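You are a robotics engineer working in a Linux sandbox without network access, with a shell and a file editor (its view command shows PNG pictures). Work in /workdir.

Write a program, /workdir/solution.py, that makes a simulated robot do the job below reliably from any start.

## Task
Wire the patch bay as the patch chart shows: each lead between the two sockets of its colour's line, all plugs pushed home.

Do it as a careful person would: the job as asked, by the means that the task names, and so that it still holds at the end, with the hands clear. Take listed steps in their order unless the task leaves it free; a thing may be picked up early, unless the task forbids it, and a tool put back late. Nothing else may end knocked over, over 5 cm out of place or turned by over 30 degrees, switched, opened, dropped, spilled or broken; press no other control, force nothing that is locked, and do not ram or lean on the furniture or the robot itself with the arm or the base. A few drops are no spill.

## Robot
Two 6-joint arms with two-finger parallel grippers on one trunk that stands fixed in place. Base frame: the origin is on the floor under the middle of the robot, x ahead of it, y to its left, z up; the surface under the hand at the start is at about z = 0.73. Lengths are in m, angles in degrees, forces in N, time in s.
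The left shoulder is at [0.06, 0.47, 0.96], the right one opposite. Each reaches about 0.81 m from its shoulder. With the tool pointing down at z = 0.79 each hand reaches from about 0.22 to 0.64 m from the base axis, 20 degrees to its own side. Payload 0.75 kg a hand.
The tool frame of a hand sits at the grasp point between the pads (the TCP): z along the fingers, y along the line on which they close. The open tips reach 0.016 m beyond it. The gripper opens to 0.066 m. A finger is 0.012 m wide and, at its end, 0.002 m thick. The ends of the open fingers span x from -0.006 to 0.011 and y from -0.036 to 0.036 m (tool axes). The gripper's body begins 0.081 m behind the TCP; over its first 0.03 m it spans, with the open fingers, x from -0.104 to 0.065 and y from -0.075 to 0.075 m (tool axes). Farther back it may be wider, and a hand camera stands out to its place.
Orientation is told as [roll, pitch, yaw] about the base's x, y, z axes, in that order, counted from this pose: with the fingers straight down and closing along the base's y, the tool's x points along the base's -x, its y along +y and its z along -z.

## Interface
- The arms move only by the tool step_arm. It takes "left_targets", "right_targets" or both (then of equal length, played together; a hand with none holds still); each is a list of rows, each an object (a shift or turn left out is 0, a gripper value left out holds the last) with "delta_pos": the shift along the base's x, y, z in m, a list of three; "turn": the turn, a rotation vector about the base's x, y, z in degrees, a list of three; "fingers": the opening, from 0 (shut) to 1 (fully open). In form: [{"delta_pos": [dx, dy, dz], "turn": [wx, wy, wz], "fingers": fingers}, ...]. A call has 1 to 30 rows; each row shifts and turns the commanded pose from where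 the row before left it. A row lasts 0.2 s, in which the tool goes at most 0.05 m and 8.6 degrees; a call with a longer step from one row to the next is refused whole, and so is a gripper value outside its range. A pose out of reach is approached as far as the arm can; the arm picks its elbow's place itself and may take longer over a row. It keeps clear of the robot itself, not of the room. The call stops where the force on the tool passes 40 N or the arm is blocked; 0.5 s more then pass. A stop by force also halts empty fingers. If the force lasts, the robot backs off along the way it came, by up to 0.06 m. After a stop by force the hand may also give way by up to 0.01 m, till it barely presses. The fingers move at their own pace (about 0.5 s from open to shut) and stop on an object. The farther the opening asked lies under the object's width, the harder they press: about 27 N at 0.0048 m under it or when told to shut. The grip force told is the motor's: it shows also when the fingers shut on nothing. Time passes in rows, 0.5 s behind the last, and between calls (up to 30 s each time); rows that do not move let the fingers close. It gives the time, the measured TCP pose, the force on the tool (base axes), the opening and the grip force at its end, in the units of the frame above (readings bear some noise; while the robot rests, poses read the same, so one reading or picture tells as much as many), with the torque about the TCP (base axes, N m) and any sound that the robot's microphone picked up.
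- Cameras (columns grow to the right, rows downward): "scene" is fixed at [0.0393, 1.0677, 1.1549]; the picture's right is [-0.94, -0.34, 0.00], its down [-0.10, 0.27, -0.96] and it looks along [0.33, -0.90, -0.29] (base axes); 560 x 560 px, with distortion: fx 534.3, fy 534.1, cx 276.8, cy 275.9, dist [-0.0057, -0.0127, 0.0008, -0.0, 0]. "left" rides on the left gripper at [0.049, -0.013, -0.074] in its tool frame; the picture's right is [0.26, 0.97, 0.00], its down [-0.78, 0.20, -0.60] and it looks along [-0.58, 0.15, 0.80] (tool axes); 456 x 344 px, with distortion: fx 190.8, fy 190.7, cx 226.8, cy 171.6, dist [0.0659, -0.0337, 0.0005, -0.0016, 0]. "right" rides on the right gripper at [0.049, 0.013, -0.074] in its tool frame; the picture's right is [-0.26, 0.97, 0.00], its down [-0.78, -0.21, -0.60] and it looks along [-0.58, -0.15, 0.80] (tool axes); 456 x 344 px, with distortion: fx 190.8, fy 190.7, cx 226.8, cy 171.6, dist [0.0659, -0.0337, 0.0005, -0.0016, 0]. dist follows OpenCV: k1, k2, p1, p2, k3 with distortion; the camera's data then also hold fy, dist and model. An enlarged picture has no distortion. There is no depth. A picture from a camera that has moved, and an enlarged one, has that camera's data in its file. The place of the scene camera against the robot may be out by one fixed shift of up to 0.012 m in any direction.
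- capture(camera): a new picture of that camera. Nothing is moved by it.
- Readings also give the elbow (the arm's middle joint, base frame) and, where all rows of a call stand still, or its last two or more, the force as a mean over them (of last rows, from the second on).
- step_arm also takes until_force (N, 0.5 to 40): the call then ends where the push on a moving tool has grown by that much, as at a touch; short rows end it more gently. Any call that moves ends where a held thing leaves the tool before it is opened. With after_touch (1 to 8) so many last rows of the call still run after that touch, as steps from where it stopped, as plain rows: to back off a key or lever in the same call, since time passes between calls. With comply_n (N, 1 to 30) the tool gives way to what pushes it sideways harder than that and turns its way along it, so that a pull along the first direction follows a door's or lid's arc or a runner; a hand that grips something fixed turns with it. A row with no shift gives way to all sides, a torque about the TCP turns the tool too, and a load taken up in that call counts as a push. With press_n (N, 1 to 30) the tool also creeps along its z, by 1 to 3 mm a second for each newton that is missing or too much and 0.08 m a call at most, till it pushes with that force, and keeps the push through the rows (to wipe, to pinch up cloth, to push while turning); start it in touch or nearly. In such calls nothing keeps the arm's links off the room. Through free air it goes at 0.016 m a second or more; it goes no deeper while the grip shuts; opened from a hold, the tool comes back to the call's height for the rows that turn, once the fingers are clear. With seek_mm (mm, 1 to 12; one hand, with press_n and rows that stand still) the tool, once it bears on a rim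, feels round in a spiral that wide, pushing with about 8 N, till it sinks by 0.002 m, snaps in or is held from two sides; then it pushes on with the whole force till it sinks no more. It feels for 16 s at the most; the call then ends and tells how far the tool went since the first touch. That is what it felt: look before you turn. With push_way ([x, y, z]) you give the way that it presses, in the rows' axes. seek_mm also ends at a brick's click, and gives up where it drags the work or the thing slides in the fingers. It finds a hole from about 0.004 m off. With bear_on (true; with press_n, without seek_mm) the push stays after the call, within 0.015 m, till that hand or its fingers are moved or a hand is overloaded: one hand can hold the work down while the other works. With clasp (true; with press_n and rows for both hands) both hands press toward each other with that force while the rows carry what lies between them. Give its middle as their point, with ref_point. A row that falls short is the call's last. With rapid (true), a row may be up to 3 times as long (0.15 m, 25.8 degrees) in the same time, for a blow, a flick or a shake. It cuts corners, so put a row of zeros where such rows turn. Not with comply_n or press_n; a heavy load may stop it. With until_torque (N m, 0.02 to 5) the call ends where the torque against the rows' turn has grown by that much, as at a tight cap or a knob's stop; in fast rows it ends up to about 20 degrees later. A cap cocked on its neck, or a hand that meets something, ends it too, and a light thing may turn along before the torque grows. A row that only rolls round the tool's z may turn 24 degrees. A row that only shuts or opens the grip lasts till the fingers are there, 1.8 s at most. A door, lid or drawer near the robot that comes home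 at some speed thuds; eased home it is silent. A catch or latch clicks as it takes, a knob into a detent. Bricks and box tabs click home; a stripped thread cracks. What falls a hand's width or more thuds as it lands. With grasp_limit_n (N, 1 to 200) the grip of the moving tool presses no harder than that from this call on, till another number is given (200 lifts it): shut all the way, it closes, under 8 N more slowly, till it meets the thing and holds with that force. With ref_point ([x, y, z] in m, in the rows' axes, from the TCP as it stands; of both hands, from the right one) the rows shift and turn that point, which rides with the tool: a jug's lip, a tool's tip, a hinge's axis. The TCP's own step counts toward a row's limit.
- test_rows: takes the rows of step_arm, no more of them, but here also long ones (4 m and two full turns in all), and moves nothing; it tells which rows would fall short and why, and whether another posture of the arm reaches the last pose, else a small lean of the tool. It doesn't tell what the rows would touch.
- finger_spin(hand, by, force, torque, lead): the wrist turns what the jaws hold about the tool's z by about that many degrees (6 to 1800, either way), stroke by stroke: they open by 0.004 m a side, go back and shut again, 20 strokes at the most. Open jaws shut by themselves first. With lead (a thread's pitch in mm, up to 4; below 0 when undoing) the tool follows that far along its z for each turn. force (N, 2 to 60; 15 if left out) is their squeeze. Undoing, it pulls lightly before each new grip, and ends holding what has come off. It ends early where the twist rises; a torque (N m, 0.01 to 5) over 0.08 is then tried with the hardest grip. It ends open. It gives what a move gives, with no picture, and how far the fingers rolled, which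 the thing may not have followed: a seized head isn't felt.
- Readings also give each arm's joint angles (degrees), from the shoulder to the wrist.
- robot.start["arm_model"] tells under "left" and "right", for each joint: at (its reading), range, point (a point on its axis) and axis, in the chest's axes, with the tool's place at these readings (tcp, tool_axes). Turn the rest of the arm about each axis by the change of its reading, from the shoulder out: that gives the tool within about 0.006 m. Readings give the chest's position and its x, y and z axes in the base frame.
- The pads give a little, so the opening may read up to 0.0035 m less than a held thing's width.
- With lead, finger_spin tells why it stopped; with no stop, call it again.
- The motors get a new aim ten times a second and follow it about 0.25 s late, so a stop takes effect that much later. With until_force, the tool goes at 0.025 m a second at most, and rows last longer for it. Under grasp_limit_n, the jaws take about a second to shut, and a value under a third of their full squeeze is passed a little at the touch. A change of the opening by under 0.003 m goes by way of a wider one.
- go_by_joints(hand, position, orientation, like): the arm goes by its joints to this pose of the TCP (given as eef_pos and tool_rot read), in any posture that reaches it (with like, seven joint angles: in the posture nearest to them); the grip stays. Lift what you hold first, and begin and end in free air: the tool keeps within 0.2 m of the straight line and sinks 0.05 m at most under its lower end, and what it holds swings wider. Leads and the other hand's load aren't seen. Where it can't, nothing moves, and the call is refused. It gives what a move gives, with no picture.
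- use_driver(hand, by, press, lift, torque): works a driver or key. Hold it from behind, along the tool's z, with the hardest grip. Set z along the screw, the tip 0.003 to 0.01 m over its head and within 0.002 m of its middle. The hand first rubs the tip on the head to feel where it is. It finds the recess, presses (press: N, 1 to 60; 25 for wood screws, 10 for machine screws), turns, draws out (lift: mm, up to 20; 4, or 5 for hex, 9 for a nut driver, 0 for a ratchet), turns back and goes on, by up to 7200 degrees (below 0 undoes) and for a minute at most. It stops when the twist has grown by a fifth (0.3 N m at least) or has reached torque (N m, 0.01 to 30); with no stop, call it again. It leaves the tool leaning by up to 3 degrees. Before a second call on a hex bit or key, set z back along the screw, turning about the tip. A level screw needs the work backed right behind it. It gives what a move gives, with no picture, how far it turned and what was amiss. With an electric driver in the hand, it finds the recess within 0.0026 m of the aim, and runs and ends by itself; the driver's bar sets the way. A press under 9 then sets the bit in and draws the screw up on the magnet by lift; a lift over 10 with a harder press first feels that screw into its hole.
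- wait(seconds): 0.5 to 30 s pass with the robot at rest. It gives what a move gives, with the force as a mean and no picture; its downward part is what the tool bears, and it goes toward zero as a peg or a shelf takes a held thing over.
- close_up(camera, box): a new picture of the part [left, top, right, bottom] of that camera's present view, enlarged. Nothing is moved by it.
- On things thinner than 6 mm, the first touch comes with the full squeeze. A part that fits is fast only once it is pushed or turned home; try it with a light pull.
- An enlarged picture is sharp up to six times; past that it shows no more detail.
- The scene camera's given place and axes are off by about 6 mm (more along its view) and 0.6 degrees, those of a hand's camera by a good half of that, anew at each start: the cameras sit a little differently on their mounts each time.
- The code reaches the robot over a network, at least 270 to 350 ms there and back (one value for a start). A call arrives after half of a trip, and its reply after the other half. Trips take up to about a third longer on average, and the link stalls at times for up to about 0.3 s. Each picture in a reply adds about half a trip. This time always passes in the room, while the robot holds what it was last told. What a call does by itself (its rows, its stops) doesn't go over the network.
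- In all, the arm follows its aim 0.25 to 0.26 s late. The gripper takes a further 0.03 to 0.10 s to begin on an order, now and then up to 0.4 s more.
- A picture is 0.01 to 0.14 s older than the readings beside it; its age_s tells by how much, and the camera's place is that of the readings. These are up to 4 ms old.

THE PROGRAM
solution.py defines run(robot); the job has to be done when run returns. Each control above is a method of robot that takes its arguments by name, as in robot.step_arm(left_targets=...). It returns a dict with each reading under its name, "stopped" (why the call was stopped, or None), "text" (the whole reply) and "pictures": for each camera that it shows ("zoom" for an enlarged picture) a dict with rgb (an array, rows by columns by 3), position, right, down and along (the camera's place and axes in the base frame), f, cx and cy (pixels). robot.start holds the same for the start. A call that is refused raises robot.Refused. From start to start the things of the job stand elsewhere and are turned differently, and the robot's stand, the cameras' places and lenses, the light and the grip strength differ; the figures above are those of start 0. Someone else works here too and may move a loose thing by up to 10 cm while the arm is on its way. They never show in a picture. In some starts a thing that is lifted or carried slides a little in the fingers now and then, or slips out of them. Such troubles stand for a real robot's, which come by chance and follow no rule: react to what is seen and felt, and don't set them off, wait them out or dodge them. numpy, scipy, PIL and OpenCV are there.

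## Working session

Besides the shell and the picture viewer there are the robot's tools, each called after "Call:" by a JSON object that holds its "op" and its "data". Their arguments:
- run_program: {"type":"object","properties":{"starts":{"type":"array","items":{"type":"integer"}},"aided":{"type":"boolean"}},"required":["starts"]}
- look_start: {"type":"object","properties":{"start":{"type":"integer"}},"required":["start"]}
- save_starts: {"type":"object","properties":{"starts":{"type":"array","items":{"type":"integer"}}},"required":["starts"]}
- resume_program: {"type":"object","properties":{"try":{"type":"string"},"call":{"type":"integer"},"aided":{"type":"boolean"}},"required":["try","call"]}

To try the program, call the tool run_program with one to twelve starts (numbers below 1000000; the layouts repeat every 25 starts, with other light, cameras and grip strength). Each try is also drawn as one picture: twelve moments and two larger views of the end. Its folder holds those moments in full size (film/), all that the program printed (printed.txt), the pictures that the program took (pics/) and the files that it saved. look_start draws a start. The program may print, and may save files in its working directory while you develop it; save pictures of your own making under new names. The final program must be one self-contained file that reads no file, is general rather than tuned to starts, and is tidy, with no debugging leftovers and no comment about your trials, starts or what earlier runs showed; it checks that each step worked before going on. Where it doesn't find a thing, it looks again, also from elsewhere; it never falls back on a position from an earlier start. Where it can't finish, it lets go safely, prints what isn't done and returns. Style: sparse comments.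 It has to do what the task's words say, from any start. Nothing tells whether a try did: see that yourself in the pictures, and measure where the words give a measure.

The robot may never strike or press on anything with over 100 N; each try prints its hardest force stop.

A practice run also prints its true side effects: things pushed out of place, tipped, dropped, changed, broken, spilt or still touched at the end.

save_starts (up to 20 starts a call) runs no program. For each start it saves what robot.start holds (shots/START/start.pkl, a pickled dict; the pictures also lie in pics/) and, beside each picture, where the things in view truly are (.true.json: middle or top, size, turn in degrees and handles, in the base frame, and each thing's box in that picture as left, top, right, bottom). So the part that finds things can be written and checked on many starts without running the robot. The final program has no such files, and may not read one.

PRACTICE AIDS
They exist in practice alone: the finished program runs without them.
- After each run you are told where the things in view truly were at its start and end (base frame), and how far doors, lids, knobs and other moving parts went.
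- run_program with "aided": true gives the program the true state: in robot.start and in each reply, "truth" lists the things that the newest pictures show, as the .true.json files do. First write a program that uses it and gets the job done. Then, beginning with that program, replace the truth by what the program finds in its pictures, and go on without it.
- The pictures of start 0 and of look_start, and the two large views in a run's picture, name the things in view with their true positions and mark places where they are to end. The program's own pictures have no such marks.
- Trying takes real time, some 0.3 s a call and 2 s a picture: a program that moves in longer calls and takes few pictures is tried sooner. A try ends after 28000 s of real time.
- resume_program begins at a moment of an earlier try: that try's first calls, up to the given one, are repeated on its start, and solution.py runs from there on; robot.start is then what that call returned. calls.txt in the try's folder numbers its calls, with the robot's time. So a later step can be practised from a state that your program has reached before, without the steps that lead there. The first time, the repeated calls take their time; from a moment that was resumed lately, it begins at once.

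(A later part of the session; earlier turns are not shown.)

```bash
cd /workdir && cat src/a_arm.py src/b_grid.py
```

```text
"""Wires a patch bay as its chart shows: lower row first, then the upper row."""
import collections
import contextlib
import functools
import itertools
import re

import cv2
import numpy as np
from scipy.optimize import least_squares
from scipy.spatial.transform import Rotation

X, Y, Z = np.eye(3)
DEG = np.pi / 180
TABLE = 0.73
OPEN = 0.066
DOWN = np.diag([-1.0, 1.0, -1.0])


class Trouble(Exception):
    """A step did not work."""


def unit(v):
    return v / np.linalg.norm(v, axis=-1, keepdims=True)


def rot(v):
    return cv2.Rodrigues(np.asarray(v, float))[0]


def rotvec(R):
    return Rotation.from_matrix(R).as_rotvec()


def pose(R, p):
    T = np.eye(4)
    T[:3, :3], T[:3, 3] = R, p
    return T


def inv(T):
    return pose(T[:3, :3].T, -T[:3, :3].T @ T[:3, 3])


def apply(T, p):
    return np.asarray(p) @ T[:3, :3].T + T[:3, 3]


def shifted(T, d):
    return pose(T[:3, :3], T[:3, 3] + d)


def aimed(yaw=0.0, pitch=0.0, roll=0.0):
    """Tool facing yaw, its fingers swung forward by pitch and to the left by roll (degrees)."""
    return rot(Z * yaw * DEG) @ rot(X * roll * DEG) @ rot(-Y * pitch * DEG) @ DOWN


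def heading(v):
    return np.arctan2(v[1], v[0]) / DEG


def level(yaw):
    """Level directions with these headings."""
    yaw = np.multiply(yaw, DEG)
    return np.stack([np.cos(yaw), np.sin(yaw), 0 * yaw], -1)


def lattice(*axes):
    return np.array(list(itertools.product(*axes)), float)


# ---------------------------------------------------------------- arms

class Arm:
    """Kinematics of one arm, the errors of its readings, and its motion."""

    JOINTS = [0, 1, 3, 4, 5, 6]
    PLAY = np.array([0.27, 0.58, 0.40, 0.05, 0.05, 0.03]) * DEG
    STIFFNESS = np.array([50.0, 150, 190, 60, 100, 50])
    # Spread of the errors: joint zeros, bending under weight, turn and shift of the camera.
    SPREAD = np.r_[np.array([1, 0.7, 0.7, 2.5, 1.5, 2.5]) * DEG, np.array([1, 1.5, 4, 4]) * DEG,
                   [0.35 * DEG] * 3, [0.003] * 3]

    def __init__(self, rig, side):
        self.rig, self.side = rig, side
        self.sign = 1 if side == "left" else -1
        model = rig.state["arm_model"][side]
        chest = np.array(rig.state["chest position"])
        self.axes = unit(np.array(model["axis"])[self.JOINTS])
        self.points = np.array(model["point"])[self.JOINTS] + chest
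        self.at = np.array(model["at"])[self.JOINTS] * DEG
        self.limits = np.array(model["range"])[self.JOINTS] * DEG
        self.home = pose(rot(rotvec(np.array(model["tool_axes"]).T)), model["tcp"] + chest)
        self.wrist = apply(inv(self.home), self.points[4])
        self.shoulder = self.points[1]
        picture = rig.state["pictures"][side]
        self.lens = {k: v for k, v in picture.items() if k != "rgb"}
        self.size = picture["rgb"].shape[1::-1]
        self.mount = inv(self.home) @ camera_pose(picture)
        self.errors = np.zeros(len(self.SPREAD))
        self.white = np.full(3, 160.0)
        self.q, self.aim, self.doubt = self.at.copy(), self.at.copy(), 1.0
        self.held = None

    @property
    def opening(self):
        return float(self.read("opening"))

    def read(self, name):
        return np.array(self.rig.state[f"{self.side}_{name}"])

    def chain(self, q):
        """Joint axes, points on them and the tool's pose."""
        R, t = np.eye(3), np.zeros(3)
        axes, points = np.empty((6, 3)), np.empty((6, 3))
        for j, (a, p) in enumerate(zip(self.axes, self.points)):
            axes[j], points[j] = R @ a, R @ p + t
            R = R @ rot(a * (q[j] - self.at[j]))
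            t = points[j] - R @ p
        return axes, points, pose(R, t) @ self.home

    def fk(self, q):
        return self.chain(q)[2]

    def levers(self, q):
        axes, points, T = self.chain(q)
        r = apply(T, [0, 0, -0.12]) - points
        return r[:, 0] * axes[:, 1] - r[:, 1] * axes[:, 0]

    def bend(self, levers, errors):
        return errors[:6] + np.r_[0, errors[6:10], 0] * levers

    def true(self, q):
        return self.fk(q + self.bend(self.levers(q), self.errors))

    @property
    def tool(self):
        return self.true(self.q)

    def eye(self, errors=None):
        """The camera's pose in the tool frame."""
        e = self.errors if errors is None else errors
        return pose(self.mount[:3, :3] @ rot(e[10:13]), self.mount[:3, 3] + e[13:16])

    def ik(self, T):
        """Joint angles with the elbow up and the wrist bent down, or None."""
        w = apply(T, self.wrist) - self.shoulder
        upper, fore = self.points[2] - self.shoulder, self.points[4] - self.points[2]
        a, b, c = (np.linalg.norm(v) for v in (upper, fore, w))
        if not abs(a - b) + 0.02 < c < a + b - 1e-4:
            return None
        out = np.cross(self.axes[1], Z)
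        rise = np.arctan2(w[2], np.hypot(*w[:2]))
        d1 = np.arctan2(upper[2], upper @ out) - rise - np.arccos((a * a + c * c - b * b) / (2 * a * c))
        d2 = np.arctan2(fore[2], fore @ out) - rise + np.arccos((b * b + c * c - a * a) / (2 * b * c)) - d1
        q = self.at + [(heading(w) - heading(out)) * DEG * self.axes[0][2], d1, d2, 0, 0, 0]
        q[3:5] = 0
        axes, _, straight = self.chain(q)
        ahead, side = straight[:3, 2], axes[4]
        z = T[:3, 2]
        q[4] = np.arccos(np.clip(ahead @ z, -1, 1))
        hinge = np.cross(ahead, z)
        q[3] = np.arctan2(np.cross(side, hinge) @ axes[3], side @ hinge)
        axes, _, near = self.chain(q)
        q[5] += np.arctan2(np.cross(near[:3, 0], T[:3, 0]) @ axes[5], near[:3, 0] @ T[:3, 0])
        return self.refine((q + np.pi) % (2 * np.pi) - np.pi, T, 1)

    def refine(self, q, T, steps=3):
        for _ in range(steps):
            axes, points, now = self.chain(q)
            J = np.c_[np.cross(axes, now[:3, 3] - points), 0.2 * axes].T
            miss = np.r_[T[:3, 3] - now[:3, 3], 0.2 * rotvec(T[:3, :3] @ now[:3, :3].T)]
            q = q + np.linalg.solve(J.T @ J + 1e-7 * np.eye(6), J.T @ miss)
        return q

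    def solve(self, T):
        """Joint readings at which the tool truly has this pose, or None."""
        q = self.ik(T)
        if q is None:
            return None
        return q - self.bend(self.levers(q - self.errors[:6]), self.errors)

    def margin(self, T):
        """Degrees left to the nearest joint stop or singular posture."""
        q = self.solve(T)
        if q is None:
            return -90.0
        room = np.minimum(q - self.limits[:, 0], self.limits[:, 1] - q) / DEG
        return min(room.min() - 3, (q[2] / DEG - 30) / 2, q[4] / DEG - 10, 100 - abs(q[3]) / DEG)

    def update(self):
        R = Rotation.from_euler("xyz", self.read("tool_rot"), degrees=True).as_matrix() @ DOWN
        q = self.read("joint angles")[self.JOINTS] * DEG
        self.q = self.refine(q, pose(R, self.read("eef_pos")), 2)

    def plan(self, start, targets, step, turn):
        """Joint readings, row by row, along straight lines through the targets."""
        path = [start]
        for T in targets:
            q0, q1 = path[-1], self.solve(T)
            if q1 is None:
                raise Trouble(f"the {self.side} hand cannot reach {T[:3, 3].round(3)}")
            A, B = self.fk(q0), self.fk(q1)
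            angle = max(np.linalg.norm(rotvec(B[:3, :3] @ A[:3, :3].T)), 0.7 * np.abs(q1 - q0).max()) / DEG
            n = int(max(np.linalg.norm(B[:3, 3] - A[:3, 3]) / step, angle / turn)) + 1
            for t in np.arange(1, n + 1) / n:
                q = q0 + t * (q1 - q0)
                if angle < 60:
                    R = rot(t * rotvec(B[:3, :3] @ A[:3, :3].T)) @ A[:3, :3]
                else:
                    R = self.fk(q)[:3, :3]
                line = self.ik(pose(R, A[:3, 3] + t * (B[:3, 3] - A[:3, 3])))
                good = line is not None and line[2] > 24 * DEG and np.abs(line - q).max() < 60 * DEG
                path.append(line if good else q)
        return path

    def aims(self, path):
        """Commands that lead the joints along a path, taking up their friction play as they reverse."""
        play, aims = np.clip(self.aim - path[0], -self.PLAY, self.PLAY), []
        for q0, q1 in zip(path, path[1:]):
            play = np.clip(play + 8 * (q1 - q0), -self.PLAY, self.PLAY)
            aims.append(q1 + play)
        return aims

    def steer(self, aims, fingers=None, **options):
        rows, poses = [], [self.fk(q) for q in [self.aim, *aims]]
        for A, B in zip(poses, poses[1:]):
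            shift, turn = B[:3, 3] - A[:3, 3], rotvec(B[:3, :3] @ A[:3, :3].T) / DEG
            n = int(max(np.linalg.norm(shift) / 0.049, np.linalg.norm(turn) / 8.5)) + 1
            rows += [{"delta_pos": (shift / n).tolist(), "turn": (turn / n).tolist()} for _ in range(n)]
        if fingers is not None:
            rows[0]["fingers"] = min(fingers / OPEN, 1.0)
        self.aim = aims[-1]
        return self.send(rows, **options)

    def send(self, rows, **options):
        for k in range(0, len(rows), 30):
            reply = self.rig.call("step_arm", **{self.side + "_targets": rows[k:k + 30]}, **options)
            if reply["stopped"]:
                self.aim, self.doubt = self.q.copy(), 1.0
                break
        return reply

    def move(self, *targets, step=0.035, turn=7.5, **options):
        """A move through free air, from which the arm learns how its joints trail their commands."""
        path = self.plan(self.q, targets, step, turn)
        aims = self.aims(path)
        reply = self.steer(aims, **options)
        if not reply["stopped"]:
            lag, span = self.aim - self.q, np.abs(path[-1] - path[0]).max()
            play = aims[-1] - path[-1] if span > 5 * DEG else np.clip(lag, -self.PLAY, self.PLAY)
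            # The wrist strays anew with every move, so only a part of its miss is worth correcting.
            self.doubt += 0.02 + (span / (15 * DEG)) ** 2
            self.aim = self.q + play + (lag - play) * np.r_[0, 0, 0, 1, 1, 1] / (1 + self.doubt)
            self.doubt /= 1 + self.doubt
        return reply

    def give(self, point, force):
        """How far the joints yield when this point of the tool exerts a force."""
        axes, points, T = self.chain(self.q)
        return np.cross(axes, apply(T, point) - points) @ force / self.STIFFNESS

    def grip(self, width):
        return self.send([{"fingers": min(width / OPEN, 1.0)}])


# ---------------------------------------------------------------- pictures

def camera_pose(picture):
    R = np.array([picture["right"], picture["down"], picture["along"]]).T
    return pose(rot(rotvec(R)), picture["position"])


class View:
    """A picture of a hand camera, with the arm's posture when it was taken."""

    def __init__(self, arm, picture):
        self.arm, self.rgb, self.lens = arm, picture["rgb"], picture
        # The arm may have settled a little since its last reading.
        read = arm.fk(arm.q)
        self.q = arm.q = arm.refine(arm.q, shifted(read, picture["position"] - (read @ arm.mount)[:3, 3]), 1)
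        self.levers = arm.levers(self.q)
        self.swing = inv(arm.fk(self.q) @ arm.mount) @ camera_pose(picture)
        self.place()

    def place(self):
        self.pose = self.arm.true(self.q) @ self.arm.eye() @ self.swing
        self.in_tool = self.arm.eye() @ pose(self.swing[:3, :3], 0)
        self.tool = self.pose @ inv(self.in_tool)

    def shades(self):
        return shades(self)

    def soft(self):
        return cv2.GaussianBlur(np.sqrt(self.rgb.astype(np.float32) + 5), (0, 0), 0.8)

    def project(self, points, camera=None):
        return pixels(self.lens, apply(inv(self.pose if camera is None else camera), points))

    def rays(self, px):
        """Directions in the camera's frame."""
        lens = self.lens
        K = np.array([[lens["f"], 0, lens["cx"]], [0, lens.get("fy", lens["f"]), lens["cy"]], [0, 0, 1]])
        xy = cv2.undistortPoints(np.reshape(px, (-1, 1, 2)).astype(float), K, lens.get("dist"))[:, 0]
        return unit(np.c_[xy, np.ones(len(xy))])

    def inside(self, px, margin=0):
        h, w = self.rgb.shape[:2]
        return ((px >= margin) & (px <= [w - 1 - margin, h - 1 - margin])).all(-1)


def pixels(lens, c):
    z = np.maximum(c[..., 2], 1e-3)
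    x, y = c[..., 0] / z, c[..., 1] / z
    if lens.get("dist") is not None:
        k1, k2, p1, p2, k3 = lens["dist"]
        r2 = np.minimum(x * x + y * y, 3.0)
        g = 1 + r2 * (k1 + r2 * (k2 + r2 * k3))
        x, y = x * g + 2 * p1 * x * y + p2 * (r2 + 2 * x * x), y * g + p1 * (r2 + 2 * y * y) + 2 * p2 * x * y
    return np.stack([lens["f"] * x + lens["cx"], lens.get("fy", lens["f"]) * y + lens["cy"]], -1)


def sample(image, px):
    px = np.asarray(px, np.float32)
    grid = px.reshape(-1, px.shape[-2], 2)
    out = cv2.remap(image, grid[..., 0], grid[..., 1], cv2.INTER_LINEAR, borderMode=cv2.BORDER_REPLICATE)
    return out.reshape(px.shape[:-1] + image.shape[2:])


class Rig:
    """The robot and its latest readings."""

    def __init__(self, robot):
        self.robot, self.state = robot, dict(robot.start)
        self.arms = [Arm(self, "left"), Arm(self, "right")]
        self.sounds = []

    def call(self, name, **arguments):
        reply = getattr(self.robot, name)(**arguments)
        self.sounds += re.findall("snap|pop", reply.get("heard") or "")
        if "left_eef_pos" in reply:
            self.state.update(reply)
            for arm in self.arms:
                arm.update()
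        return reply

    def look(self, arm, points=None, border=8):
        """The whole view, or a close-up round these points."""
        if points is None:
            return View(arm, self.call("capture", camera=arm.side)["pictures"][arm.side])
        px = pixels(arm.lens, apply(inv(arm.tool @ arm.eye()), points))
        size = np.array(arm.size)
        low, high = np.clip(px.min(0) - border, 0, size), np.clip(px.max(0) + border, 0, size)
        span = size * np.clip(((high - low) / size).max(), 1 / 6, 1)
        corner = np.clip((low + high - span) / 2, 0, size - span)
        box = [int(round(v)) for v in (*corner, *(corner + span))]
        return View(arm, self.call("close_up", camera=arm.side, box=box)["pictures"]["zoom"])


# ---------------------------------------------------------------- rows of sockets

def dark_spots(rgb, most=90):
    """Centres of the most distinct dark, round spots."""
    grey = rgb.max(2).astype(np.float32)
    grey = np.minimum(grey / (cv2.dilate(cv2.blur(grey, (3, 3)), np.ones((25, 25))) + 25), 1)
    best = np.zeros_like(grey)
    for sigma in (2.0, 2.8, 4.0, 5.6):
        soft = cv2.GaussianBlur(grey, (0, 0), sigma)
        xx, yy, xy = (cv2.Sobel(soft, cv2.CV_32F, i, j) for i, j in ((2, 0), (0, 2), (1, 1)))
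        best = np.maximum(best, sigma ** 2 * ((xx + yy) / 2 - np.hypot((xx - yy) / 2, xy)))
    best = cv2.GaussianBlur(best, (0, 0), 1.0)
    v, u = np.nonzero((best == cv2.dilate(best, np.ones((7, 7)))) & (best > 0.25 * best.max()))
    order = np.argsort(-best[v, u])[:most]
    return np.c_[u, v][order].astype(float)


def even_runs(points, least):
    """Runs of points in line whose spacing changes only as perspective changes it."""
    runs = []
    for a, p in enumerate(points):
        for b in np.argsort(np.linalg.norm(points - p, axis=1))[1:9]:
            run, step = [a, b], points[b] - p
            while np.linalg.norm(step) > 8:
                miss = (points - points[run[-1]] - step) @ np.array([step, [-step[1], step[0]]]).T / (step @ step)
                miss = np.hypot(miss[:, 0], 2 * miss[:, 1])
                if miss.min() > 0.25:
                    break
                run.append(miss.argmin())
                step = points[run[-1]] - points[run[-2]]
            if len(run) >= least:
                runs.append(run)
    return runs


def find_grids(view):
    """Patterns of two rows of eight spots, as pixels: lower row first, columns from the left."""
    spots = dark_spots(view.rgb)
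    rays = view.rays(spots)
    flat = rays[:, :2] / rays[:, 2:] * view.lens["f"]
    world = rays @ view.pose[:3, :3].T
    runs = [r for r in even_runs(flat, 8) if len(r) == 8 and np.cross(world[r[0]], world[r[-1]])[2] < 0]
    model = np.array([[c, r] for r in range(2) for c in range(8)], float)
    grids = []
    for lower, upper in itertools.permutations(runs, 2):
        if set(lower) & set(upper) or (world[upper, 2] < world[lower, 2]).any():
            continue
        H = cv2.findHomography(model, flat[lower + upper])[0]
        if H is not None:
            fitted = cv2.perspectiveTransform(model[None], H)[0]
            miss = np.linalg.norm(fitted - flat[lower + upper], axis=1).max()
            if miss < 2.5:
                grids.append((miss, spots[lower + upper]))
    return [grid for _, grid in sorted(grids, key=lambda g: g[0])]
```

```bash
cd /workdir && cat src/c_bay.py src/d_plugs.py
```

```text
# ---------------------------------------------------------------- the bay

SOCKETS = np.array([[0, (3.5 - column) * 0.033, (row - 0.5) * 0.040] for row in range(2) for column in range(8)])
PANEL_HEIGHT = TABLE + 0.0555


def nut_pattern(cell):
    y, z = np.abs(np.meshgrid(*[np.arange(-0.0088, 0.00881, cell)] * 2))
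    pattern = np.where(np.maximum(z, z / 2 + y * 0.866) < 0.007, 0.62, 1.0)
    pattern[np.hypot(y, z) < 0.0037] = 0.15
    return cv2.GaussianBlur(pattern.astype(np.float32), (0, 0), 0.0005 / cell)


class Bay:
    """The panel's place, fitted together with both arms' errors to all sightings of its sockets.

    Its frame lies amid the sockets, with x into the panel and z up.
    """

    JITTER = np.r_[[0.12 * DEG] * 3, [0.0003] * 3]

    def __init__(self, rig):
        self.rig, self.sightings, self.place = rig, [], None

    @property
    def pose(self):
        return pose(rot(Z * self.place[3]), self.place[:3])

    def socket(self, index):
        return apply(self.pose, SOCKETS[index])

    def mouth(self, index):
        return self.pose @ pose(np.eye(3), SOCKETS[index])

    def recognise(self, view):
        """Takes in a view that shows all sixteen sockets; tells whether it does."""
        for grid in find_grids(view):
            rays = view.rays(grid)
            flat = rays[:, :2] / rays[:, 2:]
            _, turn, shift = cv2.solvePnP(SOCKETS, flat, np.eye(3), None, flags=cv2.SOLVEPNP_SQPNP)
            seen = pose(rot(turn), shift[:, 0])
            T = view.pose @ seen
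            miss = np.abs(view.project(SOCKETS, inv(seen)) - grid).max()
            if miss < 2.5 and T[2, 2] > 0.96 and T[0, 0] > 0.7 and abs(T[2, 3] - PANEL_HEIGHT) < 0.05:
                if self.place is None:
                    self.place = np.r_[T[:3, 3], heading(T[:3, 0]) * DEG]
                blank = apply(T, SOCKETS + [0, 0.0135, 0])
                view.arm.white = np.median(sample(view.rgb, view.project(blank)), 0) + 3.0
                return self.learn(view, T @ inv(self.pose))
        return False

    def empty_sockets(self, view, panel):
        """Numbers and pixels of the empty sockets in view."""
        cell = 0.0004
        y, z = np.meshgrid(np.arange(-0.145, 0.145, cell), np.arange(-0.045, 0.045, cell))
        px = view.project(apply(panel, np.dstack([0 * y, y, z])))
        pattern = nut_pattern(cell)
        half = len(pattern) // 2
        fit = cv2.matchTemplate(sample(view.rgb.mean(2).astype(np.float32), px), pattern, cv2.TM_CCOEFF_NORMED)
        whole = cv2.erode(view.inside(px).astype(np.uint8), np.ones_like(pattern, np.uint8))[half:-half, half:-half]
        peaks = (fit == cv2.dilate(fit, np.ones((15, 15)))) & (fit > 0.8) & (whole > 0)
        found = {}
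        for v, u in np.argwhere(peaks[1:-1, 1:-1]) + 1:
            tops = [(a - c) / (2 * (a + c - 2 * b) - 1e-9) for a, b, c in (fit[v, u - 1:u + 2], fit[v - 1:v + 2, u])]
            spot = np.r_[0, [y[0, 0], z[0, 0]] + cell * (np.add([u, v], tops) + half)]
            off = np.linalg.norm(SOCKETS - spot, axis=1)
            if off.min() < 0.014 and fit[v, u] > found.get(off.argmin(), [0])[0]:
                found[off.argmin()] = fit[v, u], view.project(apply(panel, spot))
        return np.array(list(found), int), np.array([px for _, px in found.values()])

    def linearise(self, view, index, px):
        """Misses in pixels, and their slopes along the arm's errors and the bay's place."""
        arm, points = view.arm, self.socket(index)
        view.place()
        axes, pivots, _ = arm.chain(view.q + arm.bend(view.levers, arm.errors))
        R, t = view.pose[:3, :3], view.pose[:3, 3]

        def about(axes, pivots):
            return np.cross(axes, points[:, None] - pivots)

        def along(axes):
            return np.tile(axes, (len(points), 1, 1))

        joints = about(axes, pivots)
        moves = np.concatenate([-joints, -joints[:, 1:5] * view.levers[1:5, None], -about(R.T, t),
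                                -along(view.tool[:3, :3].T), along(np.eye(3)), about(Z, self.place[:3])], 1) @ R
        c, rays = (points - t) @ R, view.rays(px)
        flat = c[:, :2] / c[:, 2:]
        slopes = (moves[..., :2] - flat[:, None] * moves[..., 2:]) / c[:, None, 2:]
        f = view.lens["f"]
        return f * (rays[:, :2] / rays[:, 2:] - flat).ravel(), f * slopes.transpose(0, 2, 1).reshape(2 * len(c), -1)

    def match(self, view, guess=np.eye(4)):
        """The empty sockets in view, without those that disagree with the rest."""
        index, px = self.empty_sockets(view, guess @ self.pose)
        while len(index):
            miss, slopes = self.linearise(view, index, px)
            J = slopes[:, 10:16] * 20 * self.JITTER
            rest = miss - J @ np.linalg.solve(J.T @ J + 0.1 * np.eye(6), J.T @ miss)
            rest = np.hypot(rest[::2], rest[1::2])
            if rest.max() < view.lens["f"] * 0.005:
                break
            index, px = np.delete(index, rest.argmax()), np.delete(px, rest.argmax(), 0)
        return index, px

    def learn(self, view, guess=np.eye(4)):
        """Adds a view to the fit; tells whether it shows any socket."""
        index, px = self.match(view, guess)
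        if len(index):
            self.sightings.append((view, index, px))
            self.fit()
        return len(index) > 0

    def follow(self, view, slide=0.002):
        """Updates the place of the bay, which may slide on the table; gives the empty sockets in view."""
        index, px = self.match(view)
        if len(index):
            miss, slopes = self.linearise(view, index, px)
            spread = np.r_[2 * self.JITTER, slide, slide, 0, slide / 0.19]
            J = slopes[:, 10:] * spread
            step = spread * np.linalg.solve(J.T @ J + 0.2 * np.eye(10), J.T @ miss)
            self.place = self.place + step[6:]
            log('follow', index, step[6:9] * 1000, step[9] / DEG)
        return index

    def find_hole(self, view, index):
        """The pose of a socket's mouth from a view between the fingers, or None."""
        angles = np.arange(0, 360, 15) * DEG
        ring = np.c_[0 * angles, np.cos(angles), np.sin(angles)]
        grey = np.log(cv2.GaussianBlur(view.rgb.mean(2).astype(np.float32) + 8, (0, 0), 0.7))

        def contrast(offsets, inner, outer):
            centres = SOCKETS[index] + np.c_[np.zeros(len(offsets)), offsets]
            a, b = (sample(grey, view.project(apply(self.pose, centres[:, None] + r * ring))) for r in (inner, outer))
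            return np.sort(np.minimum(b - a, 1.0), axis=1)[:, 6:].mean(1)

        grid = lattice(*[np.arange(-0.005, 0.0051, 0.0005)] * 2)
        start = grid[contrast(grid, 0.0029, 0.0047).argmax()]
        best, score = climb(lambda offsets: contrast(offsets, 0.0033, 0.0039), start, [0.0003] * 2, 3)
        log('hole', best * 1000, round(score, 2))
        return self.mouth(index) @ pose(np.eye(3), np.r_[0, best]) if score > 0.4 else None

    def fit(self):
        left, right = self.rig.arms
        n = len(Arm.SPREAD)
        spread = np.r_[Arm.SPREAD, Arm.SPREAD, 1, 1, 0.001, 1]
        for _ in range(6):
            now = np.r_[left.errors, right.errors, self.place]
            prior = np.r_[np.zeros(2 * n), self.place[:2], PANEL_HEIGHT, self.place[3]]
            H, g = np.diag(spread ** -2.0), (prior - now) / spread ** 2
            for view, index, px in self.sightings:
                miss, slopes = self.linearise(view, index, px)
                jitter = slopes[:, 10:16] * self.JITTER
                weighted = np.linalg.solve(jitter @ jitter.T + 0.1 * np.eye(len(miss)), slopes).T
                own = np.r_[np.arange(n) + n * (view.arm is right), 2 * n + np.arange(4)]
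                H[np.ix_(own, own)] += weighted @ slopes
                g[own] += weighted @ miss
            step = np.linalg.solve(H, g)
            left.errors, right.errors, self.place = np.split(now + step, [n, 2 * n])
            if np.abs(step).max() < 3e-4:
                break


# ---------------------------------------------------------------- plugs

# Tints as the logarithms of red and of blue over green, with the panel as white.
TINTS = {"red": (1.1, -0.05), "orange": (0.62, -0.9), "yellow": (0.15, -1.1), "green": (-0.8, -0.55),
         "blue": (-0.55, 0.62), "purple": (0.42, 0.68), "white": (0.0, 0.0)}
WOOD = np.array([0.26, -0.46])
# A plug's radius, and the places of its parts along it from the middle of its coloured body.
RADIUS, SHOULDER, TIP, TAIL = 0.007, 0.015, 0.045, -0.025


def ramp(value, zero, one):
    return np.clip((value - zero) / (one - zero), 0, 1).astype(np.float32)


def shades(view):
    """How surely each pixel has each lead's colour, or is black, grey or wood."""
    rgb = cv2.GaussianBlur(view.rgb.astype(np.float32) + 3, (0, 0), 0.7) / view.arm.white
    tint = np.log(rgb[..., ::2] / rgb[..., 1:2]) - WOOD
    wood = ramp(np.linalg.norm(tint, axis=2), 0.28, 0.14)
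    value = rgb.max(2)
    value /= np.median(value[wood > 0.5]) if wood.sum() > 500 else np.percentile(value, 70)
    ways = np.array(list(TINTS.values())) - WOOD
    nearest = np.argmin(np.linalg.norm(tint[:, :, None] - ways, axis=3), axis=2)
    lit = ramp(value, 0.25, 0.4)
    maps = {name: lit * (nearest == k) * ramp(tint @ way / (way @ way), 0.3, 0.7)
            for k, (name, way) in enumerate(zip(TINTS, ways))}
    maps["black"] = 1 - lit
    maps["grey"] = np.maximum(maps["white"], maps["black"])
    maps["white"] *= ramp(value, 0.65, 0.9)
    maps["wood"] = wood * lit
    return maps


def climb(score, start, steps, rounds=4):
    """Pattern search for the best parameters; score takes many sets at once."""
    moves = lattice(*[(0, -1, 1)] * len(start))
    best, steps = np.array(start, float), np.array(steps, float)
    for _ in range(rounds):
        for _ in range(8):
            scores = score(best + moves * steps)
            best = best + moves[scores.argmax()] * steps
            if not scores.argmax():
                break
        steps /= 2
    return best, scores.max()


def plug_score(view, colour, centres, axes):
    """How well plugs with these middles and directions match the picture, from 0 to 1."""
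    sight = unit(centres - view.pose[:3, 3])
    side = unit(np.cross(axes, sight))
    lean = (axes * sight).sum(1, keepdims=True)
    slant = np.abs(lean) / np.sqrt(1 - lean ** 2)

    def mean(name, along, across, bulge=0):
        s, t = (g.ravel() for g in np.meshgrid(along, across))
        s = s + bulge * np.sign(s) * slant * np.sqrt(np.maximum(RADIUS ** 2 - t ** 2, 0))
        points = centres[:, None] + s[..., None] * axes[:, None] + t[:, None] * side[:, None]
        return sample(view.shades[name], view.project(points)).mean(1)

    length = np.linspace(-0.012, 0.012, 7)
    body = mean(colour, length, np.linspace(-0.0058, 0.0058, 5))
    beside = mean(colour, length, [-0.0082, 0.0082])
    ends = (mean(colour, [-0.0135, 0.0135], [-0.005, 0.005], 1) - mean(colour, [-0.0165, 0.0165], [-0.005, 0.005], 1))
    reach = np.linspace(0.025, 0.041, 6)
    pin = mean("grey", reach, [-0.0022, 0, 0.0022]) - 0.5 * mean("grey", reach, [-0.0042, 0.0042])
    relief = mean("black", [-0.019, -0.022], [-0.0015, 0.0015]) - mean("black", [0.019, 0.022], [-0.0015, 0.0015]) / 2
    cable = mean(colour, [-0.029, -0.033], [0]) - mean(colour, [0.029, 0.033], [0])
    return 0.5 * body - 0.3 * beside + 0.15 * ends + 0.2 * pin + 0.1 * relief + 0.05 * cable


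class Plug:
    def __init__(self, colour, centre, axis, score):
        self.colour, self.centre, self.axis, self.score = colour, centre, axis, score

    def at(self, along):
        return self.centre + np.multiply.outer(along, self.axis)

    def moved(self, T):
        return Plug(self.colour, apply(T, self.centre), T[:3, :3] @ self.axis, self.score)


def lying(params):
    x, y, yaw = params.T
    return np.c_[x, y, 0 * x + TABLE + RADIUS], np.c_[np.cos(yaw), np.sin(yaw), 0 * x]


def find_plugs(view, colour, region, in_sight=lambda point: True):
    """Plugs of this colour that lie on the table within the bounds of these points, the surest first."""
    cell, low, high = 0.0015, np.min(region, 0)[:2], np.max(region, 0)[:2]
    grid = np.dstack(np.broadcast_arrays(*np.ix_(*map(np.arange, low, high, (cell, cell))), TABLE + RADIUS))
    px = view.project(grid)
    cover = cv2.GaussianBlur(sample(view.shades[colour], px) * view.inside(px), (0, 0), 0.005 / cell)
    seeds = grid[(cover == cv2.dilate(cover, np.ones((7, 7)))) & (cover > 0.5) & (cover < 0.97)]

    def score(params):
        return plug_score(view, colour, *lying(params))

    plugs = []
    for seed in filter(in_sight, seeds):
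        turns = np.c_[np.tile(seed[:2], (36, 1)), np.arange(36) * 10 * DEG]
        scores = score(turns)
        if scores.max() < 0.3:
            continue
        first = turns[scores.argmax()]
        tries = [climb(score, first + [0, 0, flip], [0.002, 0.002, 6 * DEG]) for flip in (0, np.pi)]
        best, value = max(tries, key=lambda t: t[1])
        plugs.append(Plug(colour, *(v[0] for v in lying(best[None])), value))
    return distinct([p for p in plugs if p.score > 0.45], 0.012)


def triangulate(views, plug):
    """The plug as several views show it together; it may be propped up."""
    sight = plug.centre - views[-1].pose[:3, 3]

    def placed(params):
        x, y, rise, yaw, tilt = params.T[..., None]
        centres = plug.centre + x * X + y * Y + rise * sight / sight[2]
        return centres, np.cos(tilt) * level(yaw[:, 0]) + np.sin(tilt) * Z

    def score(params):
        return np.mean([plug_score(view, plug.colour, *placed(params)) for view in views], 0)

    starts = lattice([0], [0], np.arange(0, 0.06, 0.003), [heading(plug.axis)], np.arange(-40, 41, 10) * DEG)
    best, value = climb(score, starts[score(starts).argmax()], [0.001, 0.001, 0.003, 3, 5 * DEG], 2)
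    return Plug(plug.colour, *(v[0] for v in placed(best[None])), value)


def distinct(plugs, gap):
    kept = []
    for plug in sorted(plugs, key=lambda p: -p.score):
        if all(np.linalg.norm(plug.centre - p.centre) > gap for p in kept):
            kept.append(plug)
    return kept


# Points on a plug's edges, seen from behind: place along it, radius, angle round it, and slope if on a flank.
FAR, NEAR = np.r_[112:145:8, -144:-111:8], np.r_[-60:61:12]
EDGES = np.array(
    [(place, radius, angle * DEG, np.nan) for place, radius, angles in (
        (-0.0242, 0.0029, FAR), (-0.0152, 0.0041, NEAR), (-0.0147, 0.0063, FAR), (0.0148, 0.0068, NEAR),
        (0.0442, 0.003, NEAR)) for angle in angles]
    + [(place, radius + slope * (place - first), side * 90 * DEG, slope) for first, last, radius, slope in (
        (-0.023, -0.017, 0.0031, 0.12), (-0.012, 0.012, 0.0067, 0), (0.026, 0.043, 0.0031, 0))
       for place in np.linspace(first, last, 8) for side in (1, -1)])


def outlines(centres, axes, eye):
    """Points on the edges of many plugs, and the edges' normals across the line of sight."""
    place, radius, angle, slope = EDGES.T[..., None]
    centres, axes, flank = centres[:, None], axes[:, None], ~np.isnan(slope)
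    side = unit(np.cross(axes, centres - eye))
    near = np.cross(axes, side)
    angle = angle - flank * np.sign(angle) * radius / ((eye - centres) * near).sum(2, keepdims=True)
    out = np.cos(angle) * near + np.sin(angle) * side
    points = centres + place * axes + radius * out
    tangents = np.where(flank, axes + np.nan_to_num(slope) * out, np.cos(angle) * side - np.sin(angle) * near)
    return points, unit(np.cross(tangents, points - eye))


def edge_score(view, centres, axes, upto=TIP):
    points, normals = (v[:, EDGES[:, 0] <= upto] for v in outlines(centres, axes, view.pose[:3, 3]))
    a, b = (sample(view.soft, view.project(points + s * normals)) for s in (0.0005, -0.0005))
    return np.minimum(np.linalg.norm(a - b, axis=2) / 2, 1).mean(1)


def edge_offsets(view, points, normals, reach):
    """How far along the normals the picture's edges lie, and how distinct they are."""
    cell = 0.25 * np.linalg.norm(points[0] - view.pose[:3, 3]) / view.lens["f"]
    t = np.arange(-int(2 * reach / cell) - 4, int(2 * reach / cell) + 5) * cell
    line = sample(view.soft, view.project(points[:, None] + t[:, None] * normals[:, None]))
    step, t = np.linalg.norm(line[:, 8:] - line[:, :-8], axis=2), t[4:-4]
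    step = cv2.blur(step, (3, 1))
    peak = (step == cv2.dilate(step, np.ones((1, 7)))) * np.sqrt(step) * np.exp(-0.5 * (t / reach) ** 2)
    best = peak.argmax(1)
    return t[best], ramp(step[np.arange(len(best)), best], 0.15, 0.8) * (np.abs(t[best]) < 1.9 * reach)


def fit_outline(view, plug, spread):
    """The plug nearby whose outline follows the picture; spread is for its shift and turn in the tool's axes."""
    prior, R = plug, np.kron(np.eye(2), view.tool[:3, :3])
    weights = R @ np.diag(np.array(spread) ** -2.0) @ R.T
    for reach in (0.0006, 0.0004, 0.0003):
        points, normals = (v[0] for v in outlines(plug.centre[None], plug.axis[None], view.pose[:3, 3]))
        offsets, trust = edge_offsets(view, points, normals, reach)
        trust *= view.inside(view.project(points), 3)
        J = np.c_[normals, np.cross(points - plug.centre, normals)]
        back = np.r_[prior.centre - plug.centre, np.cross(plug.axis, prior.axis)]
        step = np.zeros(6)
        for _ in range(5):
            w = trust / (1 + ((offsets - J @ step) / (0.5 * reach)) ** 2) / 0.0004 ** 2
            step = np.linalg.solve(J.T * w @ J + weights, J.T @ (w * offsets) + weights @ back)
        agreed = np.mean(trust * (np.abs(offsets - J @ step) < 0.0003))
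        plug = Plug(plug.colour, plug.centre + step[:3], rot(step[3:]) @ plug.axis, agreed)
    return plug


def find_held(view, guess):
    """The plug between the fingers, in the tool frame."""
    R = view.tool[:3, :3]

    def placed(params):
        along, y, lift, tilt = params.T[..., None]
        up = np.cross(Y, guess.axis)
        centres = guess.centre + along * guess.axis + y * Y + lift * up
        return apply(view.tool, centres), (np.cos(tilt) * guess.axis + np.sin(tilt) * up) @ R.T

    def score(params):
        return edge_score(view, *placed(params))

    fits = []
    for slide, tilt in ((2, 4), (8, 12), (14, 36)):
        grid = lattice(range(-slide, slide + 1), (-0.8, 0, 0.8), [0], range(-tilt, tilt + 1, 2))
        grid *= [0.001, 0.001, 0.001, DEG]
        for start in grid[np.argsort(-score(grid))[:2]]:
            best = climb(score, start, [0.0005, 0.0003, 0.001, DEG], 2)[0]
            plug = Plug(guess.colour, *(v[0] for v in placed(best[None])), 0)
            fits.append(fit_outline(view, plug, [0.002, 0.0007, 0.002, DEG, 5 * DEG, DEG]))
        plug = max(fits, key=lambda p: p.score)
        if plug.score > 0.8:
            break
    return plug.moved(inv(view.tool))


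def find_seated(view, colour, mouth):
    """The plug that stands in a socket, in the frame of its mouth, or None."""
    places = lattice(np.arange(-0.046, -0.008, 0.0005), np.arange(-0.003, 0.0031, 0.0005), [0])
    centres, axes = apply(mouth, places), np.tile(mouth[:3, 0], (len(places), 1))
    edges, tints = edge_score(view, centres, axes, SHOULDER), plug_score(view, colour, centres, axes)
    best = np.argmax(edges + tints / 2)
    log('seated', colour, places[best, :2] * 1000, round(edges[best], 2), round(tints[best], 2))
    return Plug(colour, places[best], X, edges[best]) if edges[best] > 0.6 and tints[best] > 0.3 else None
```

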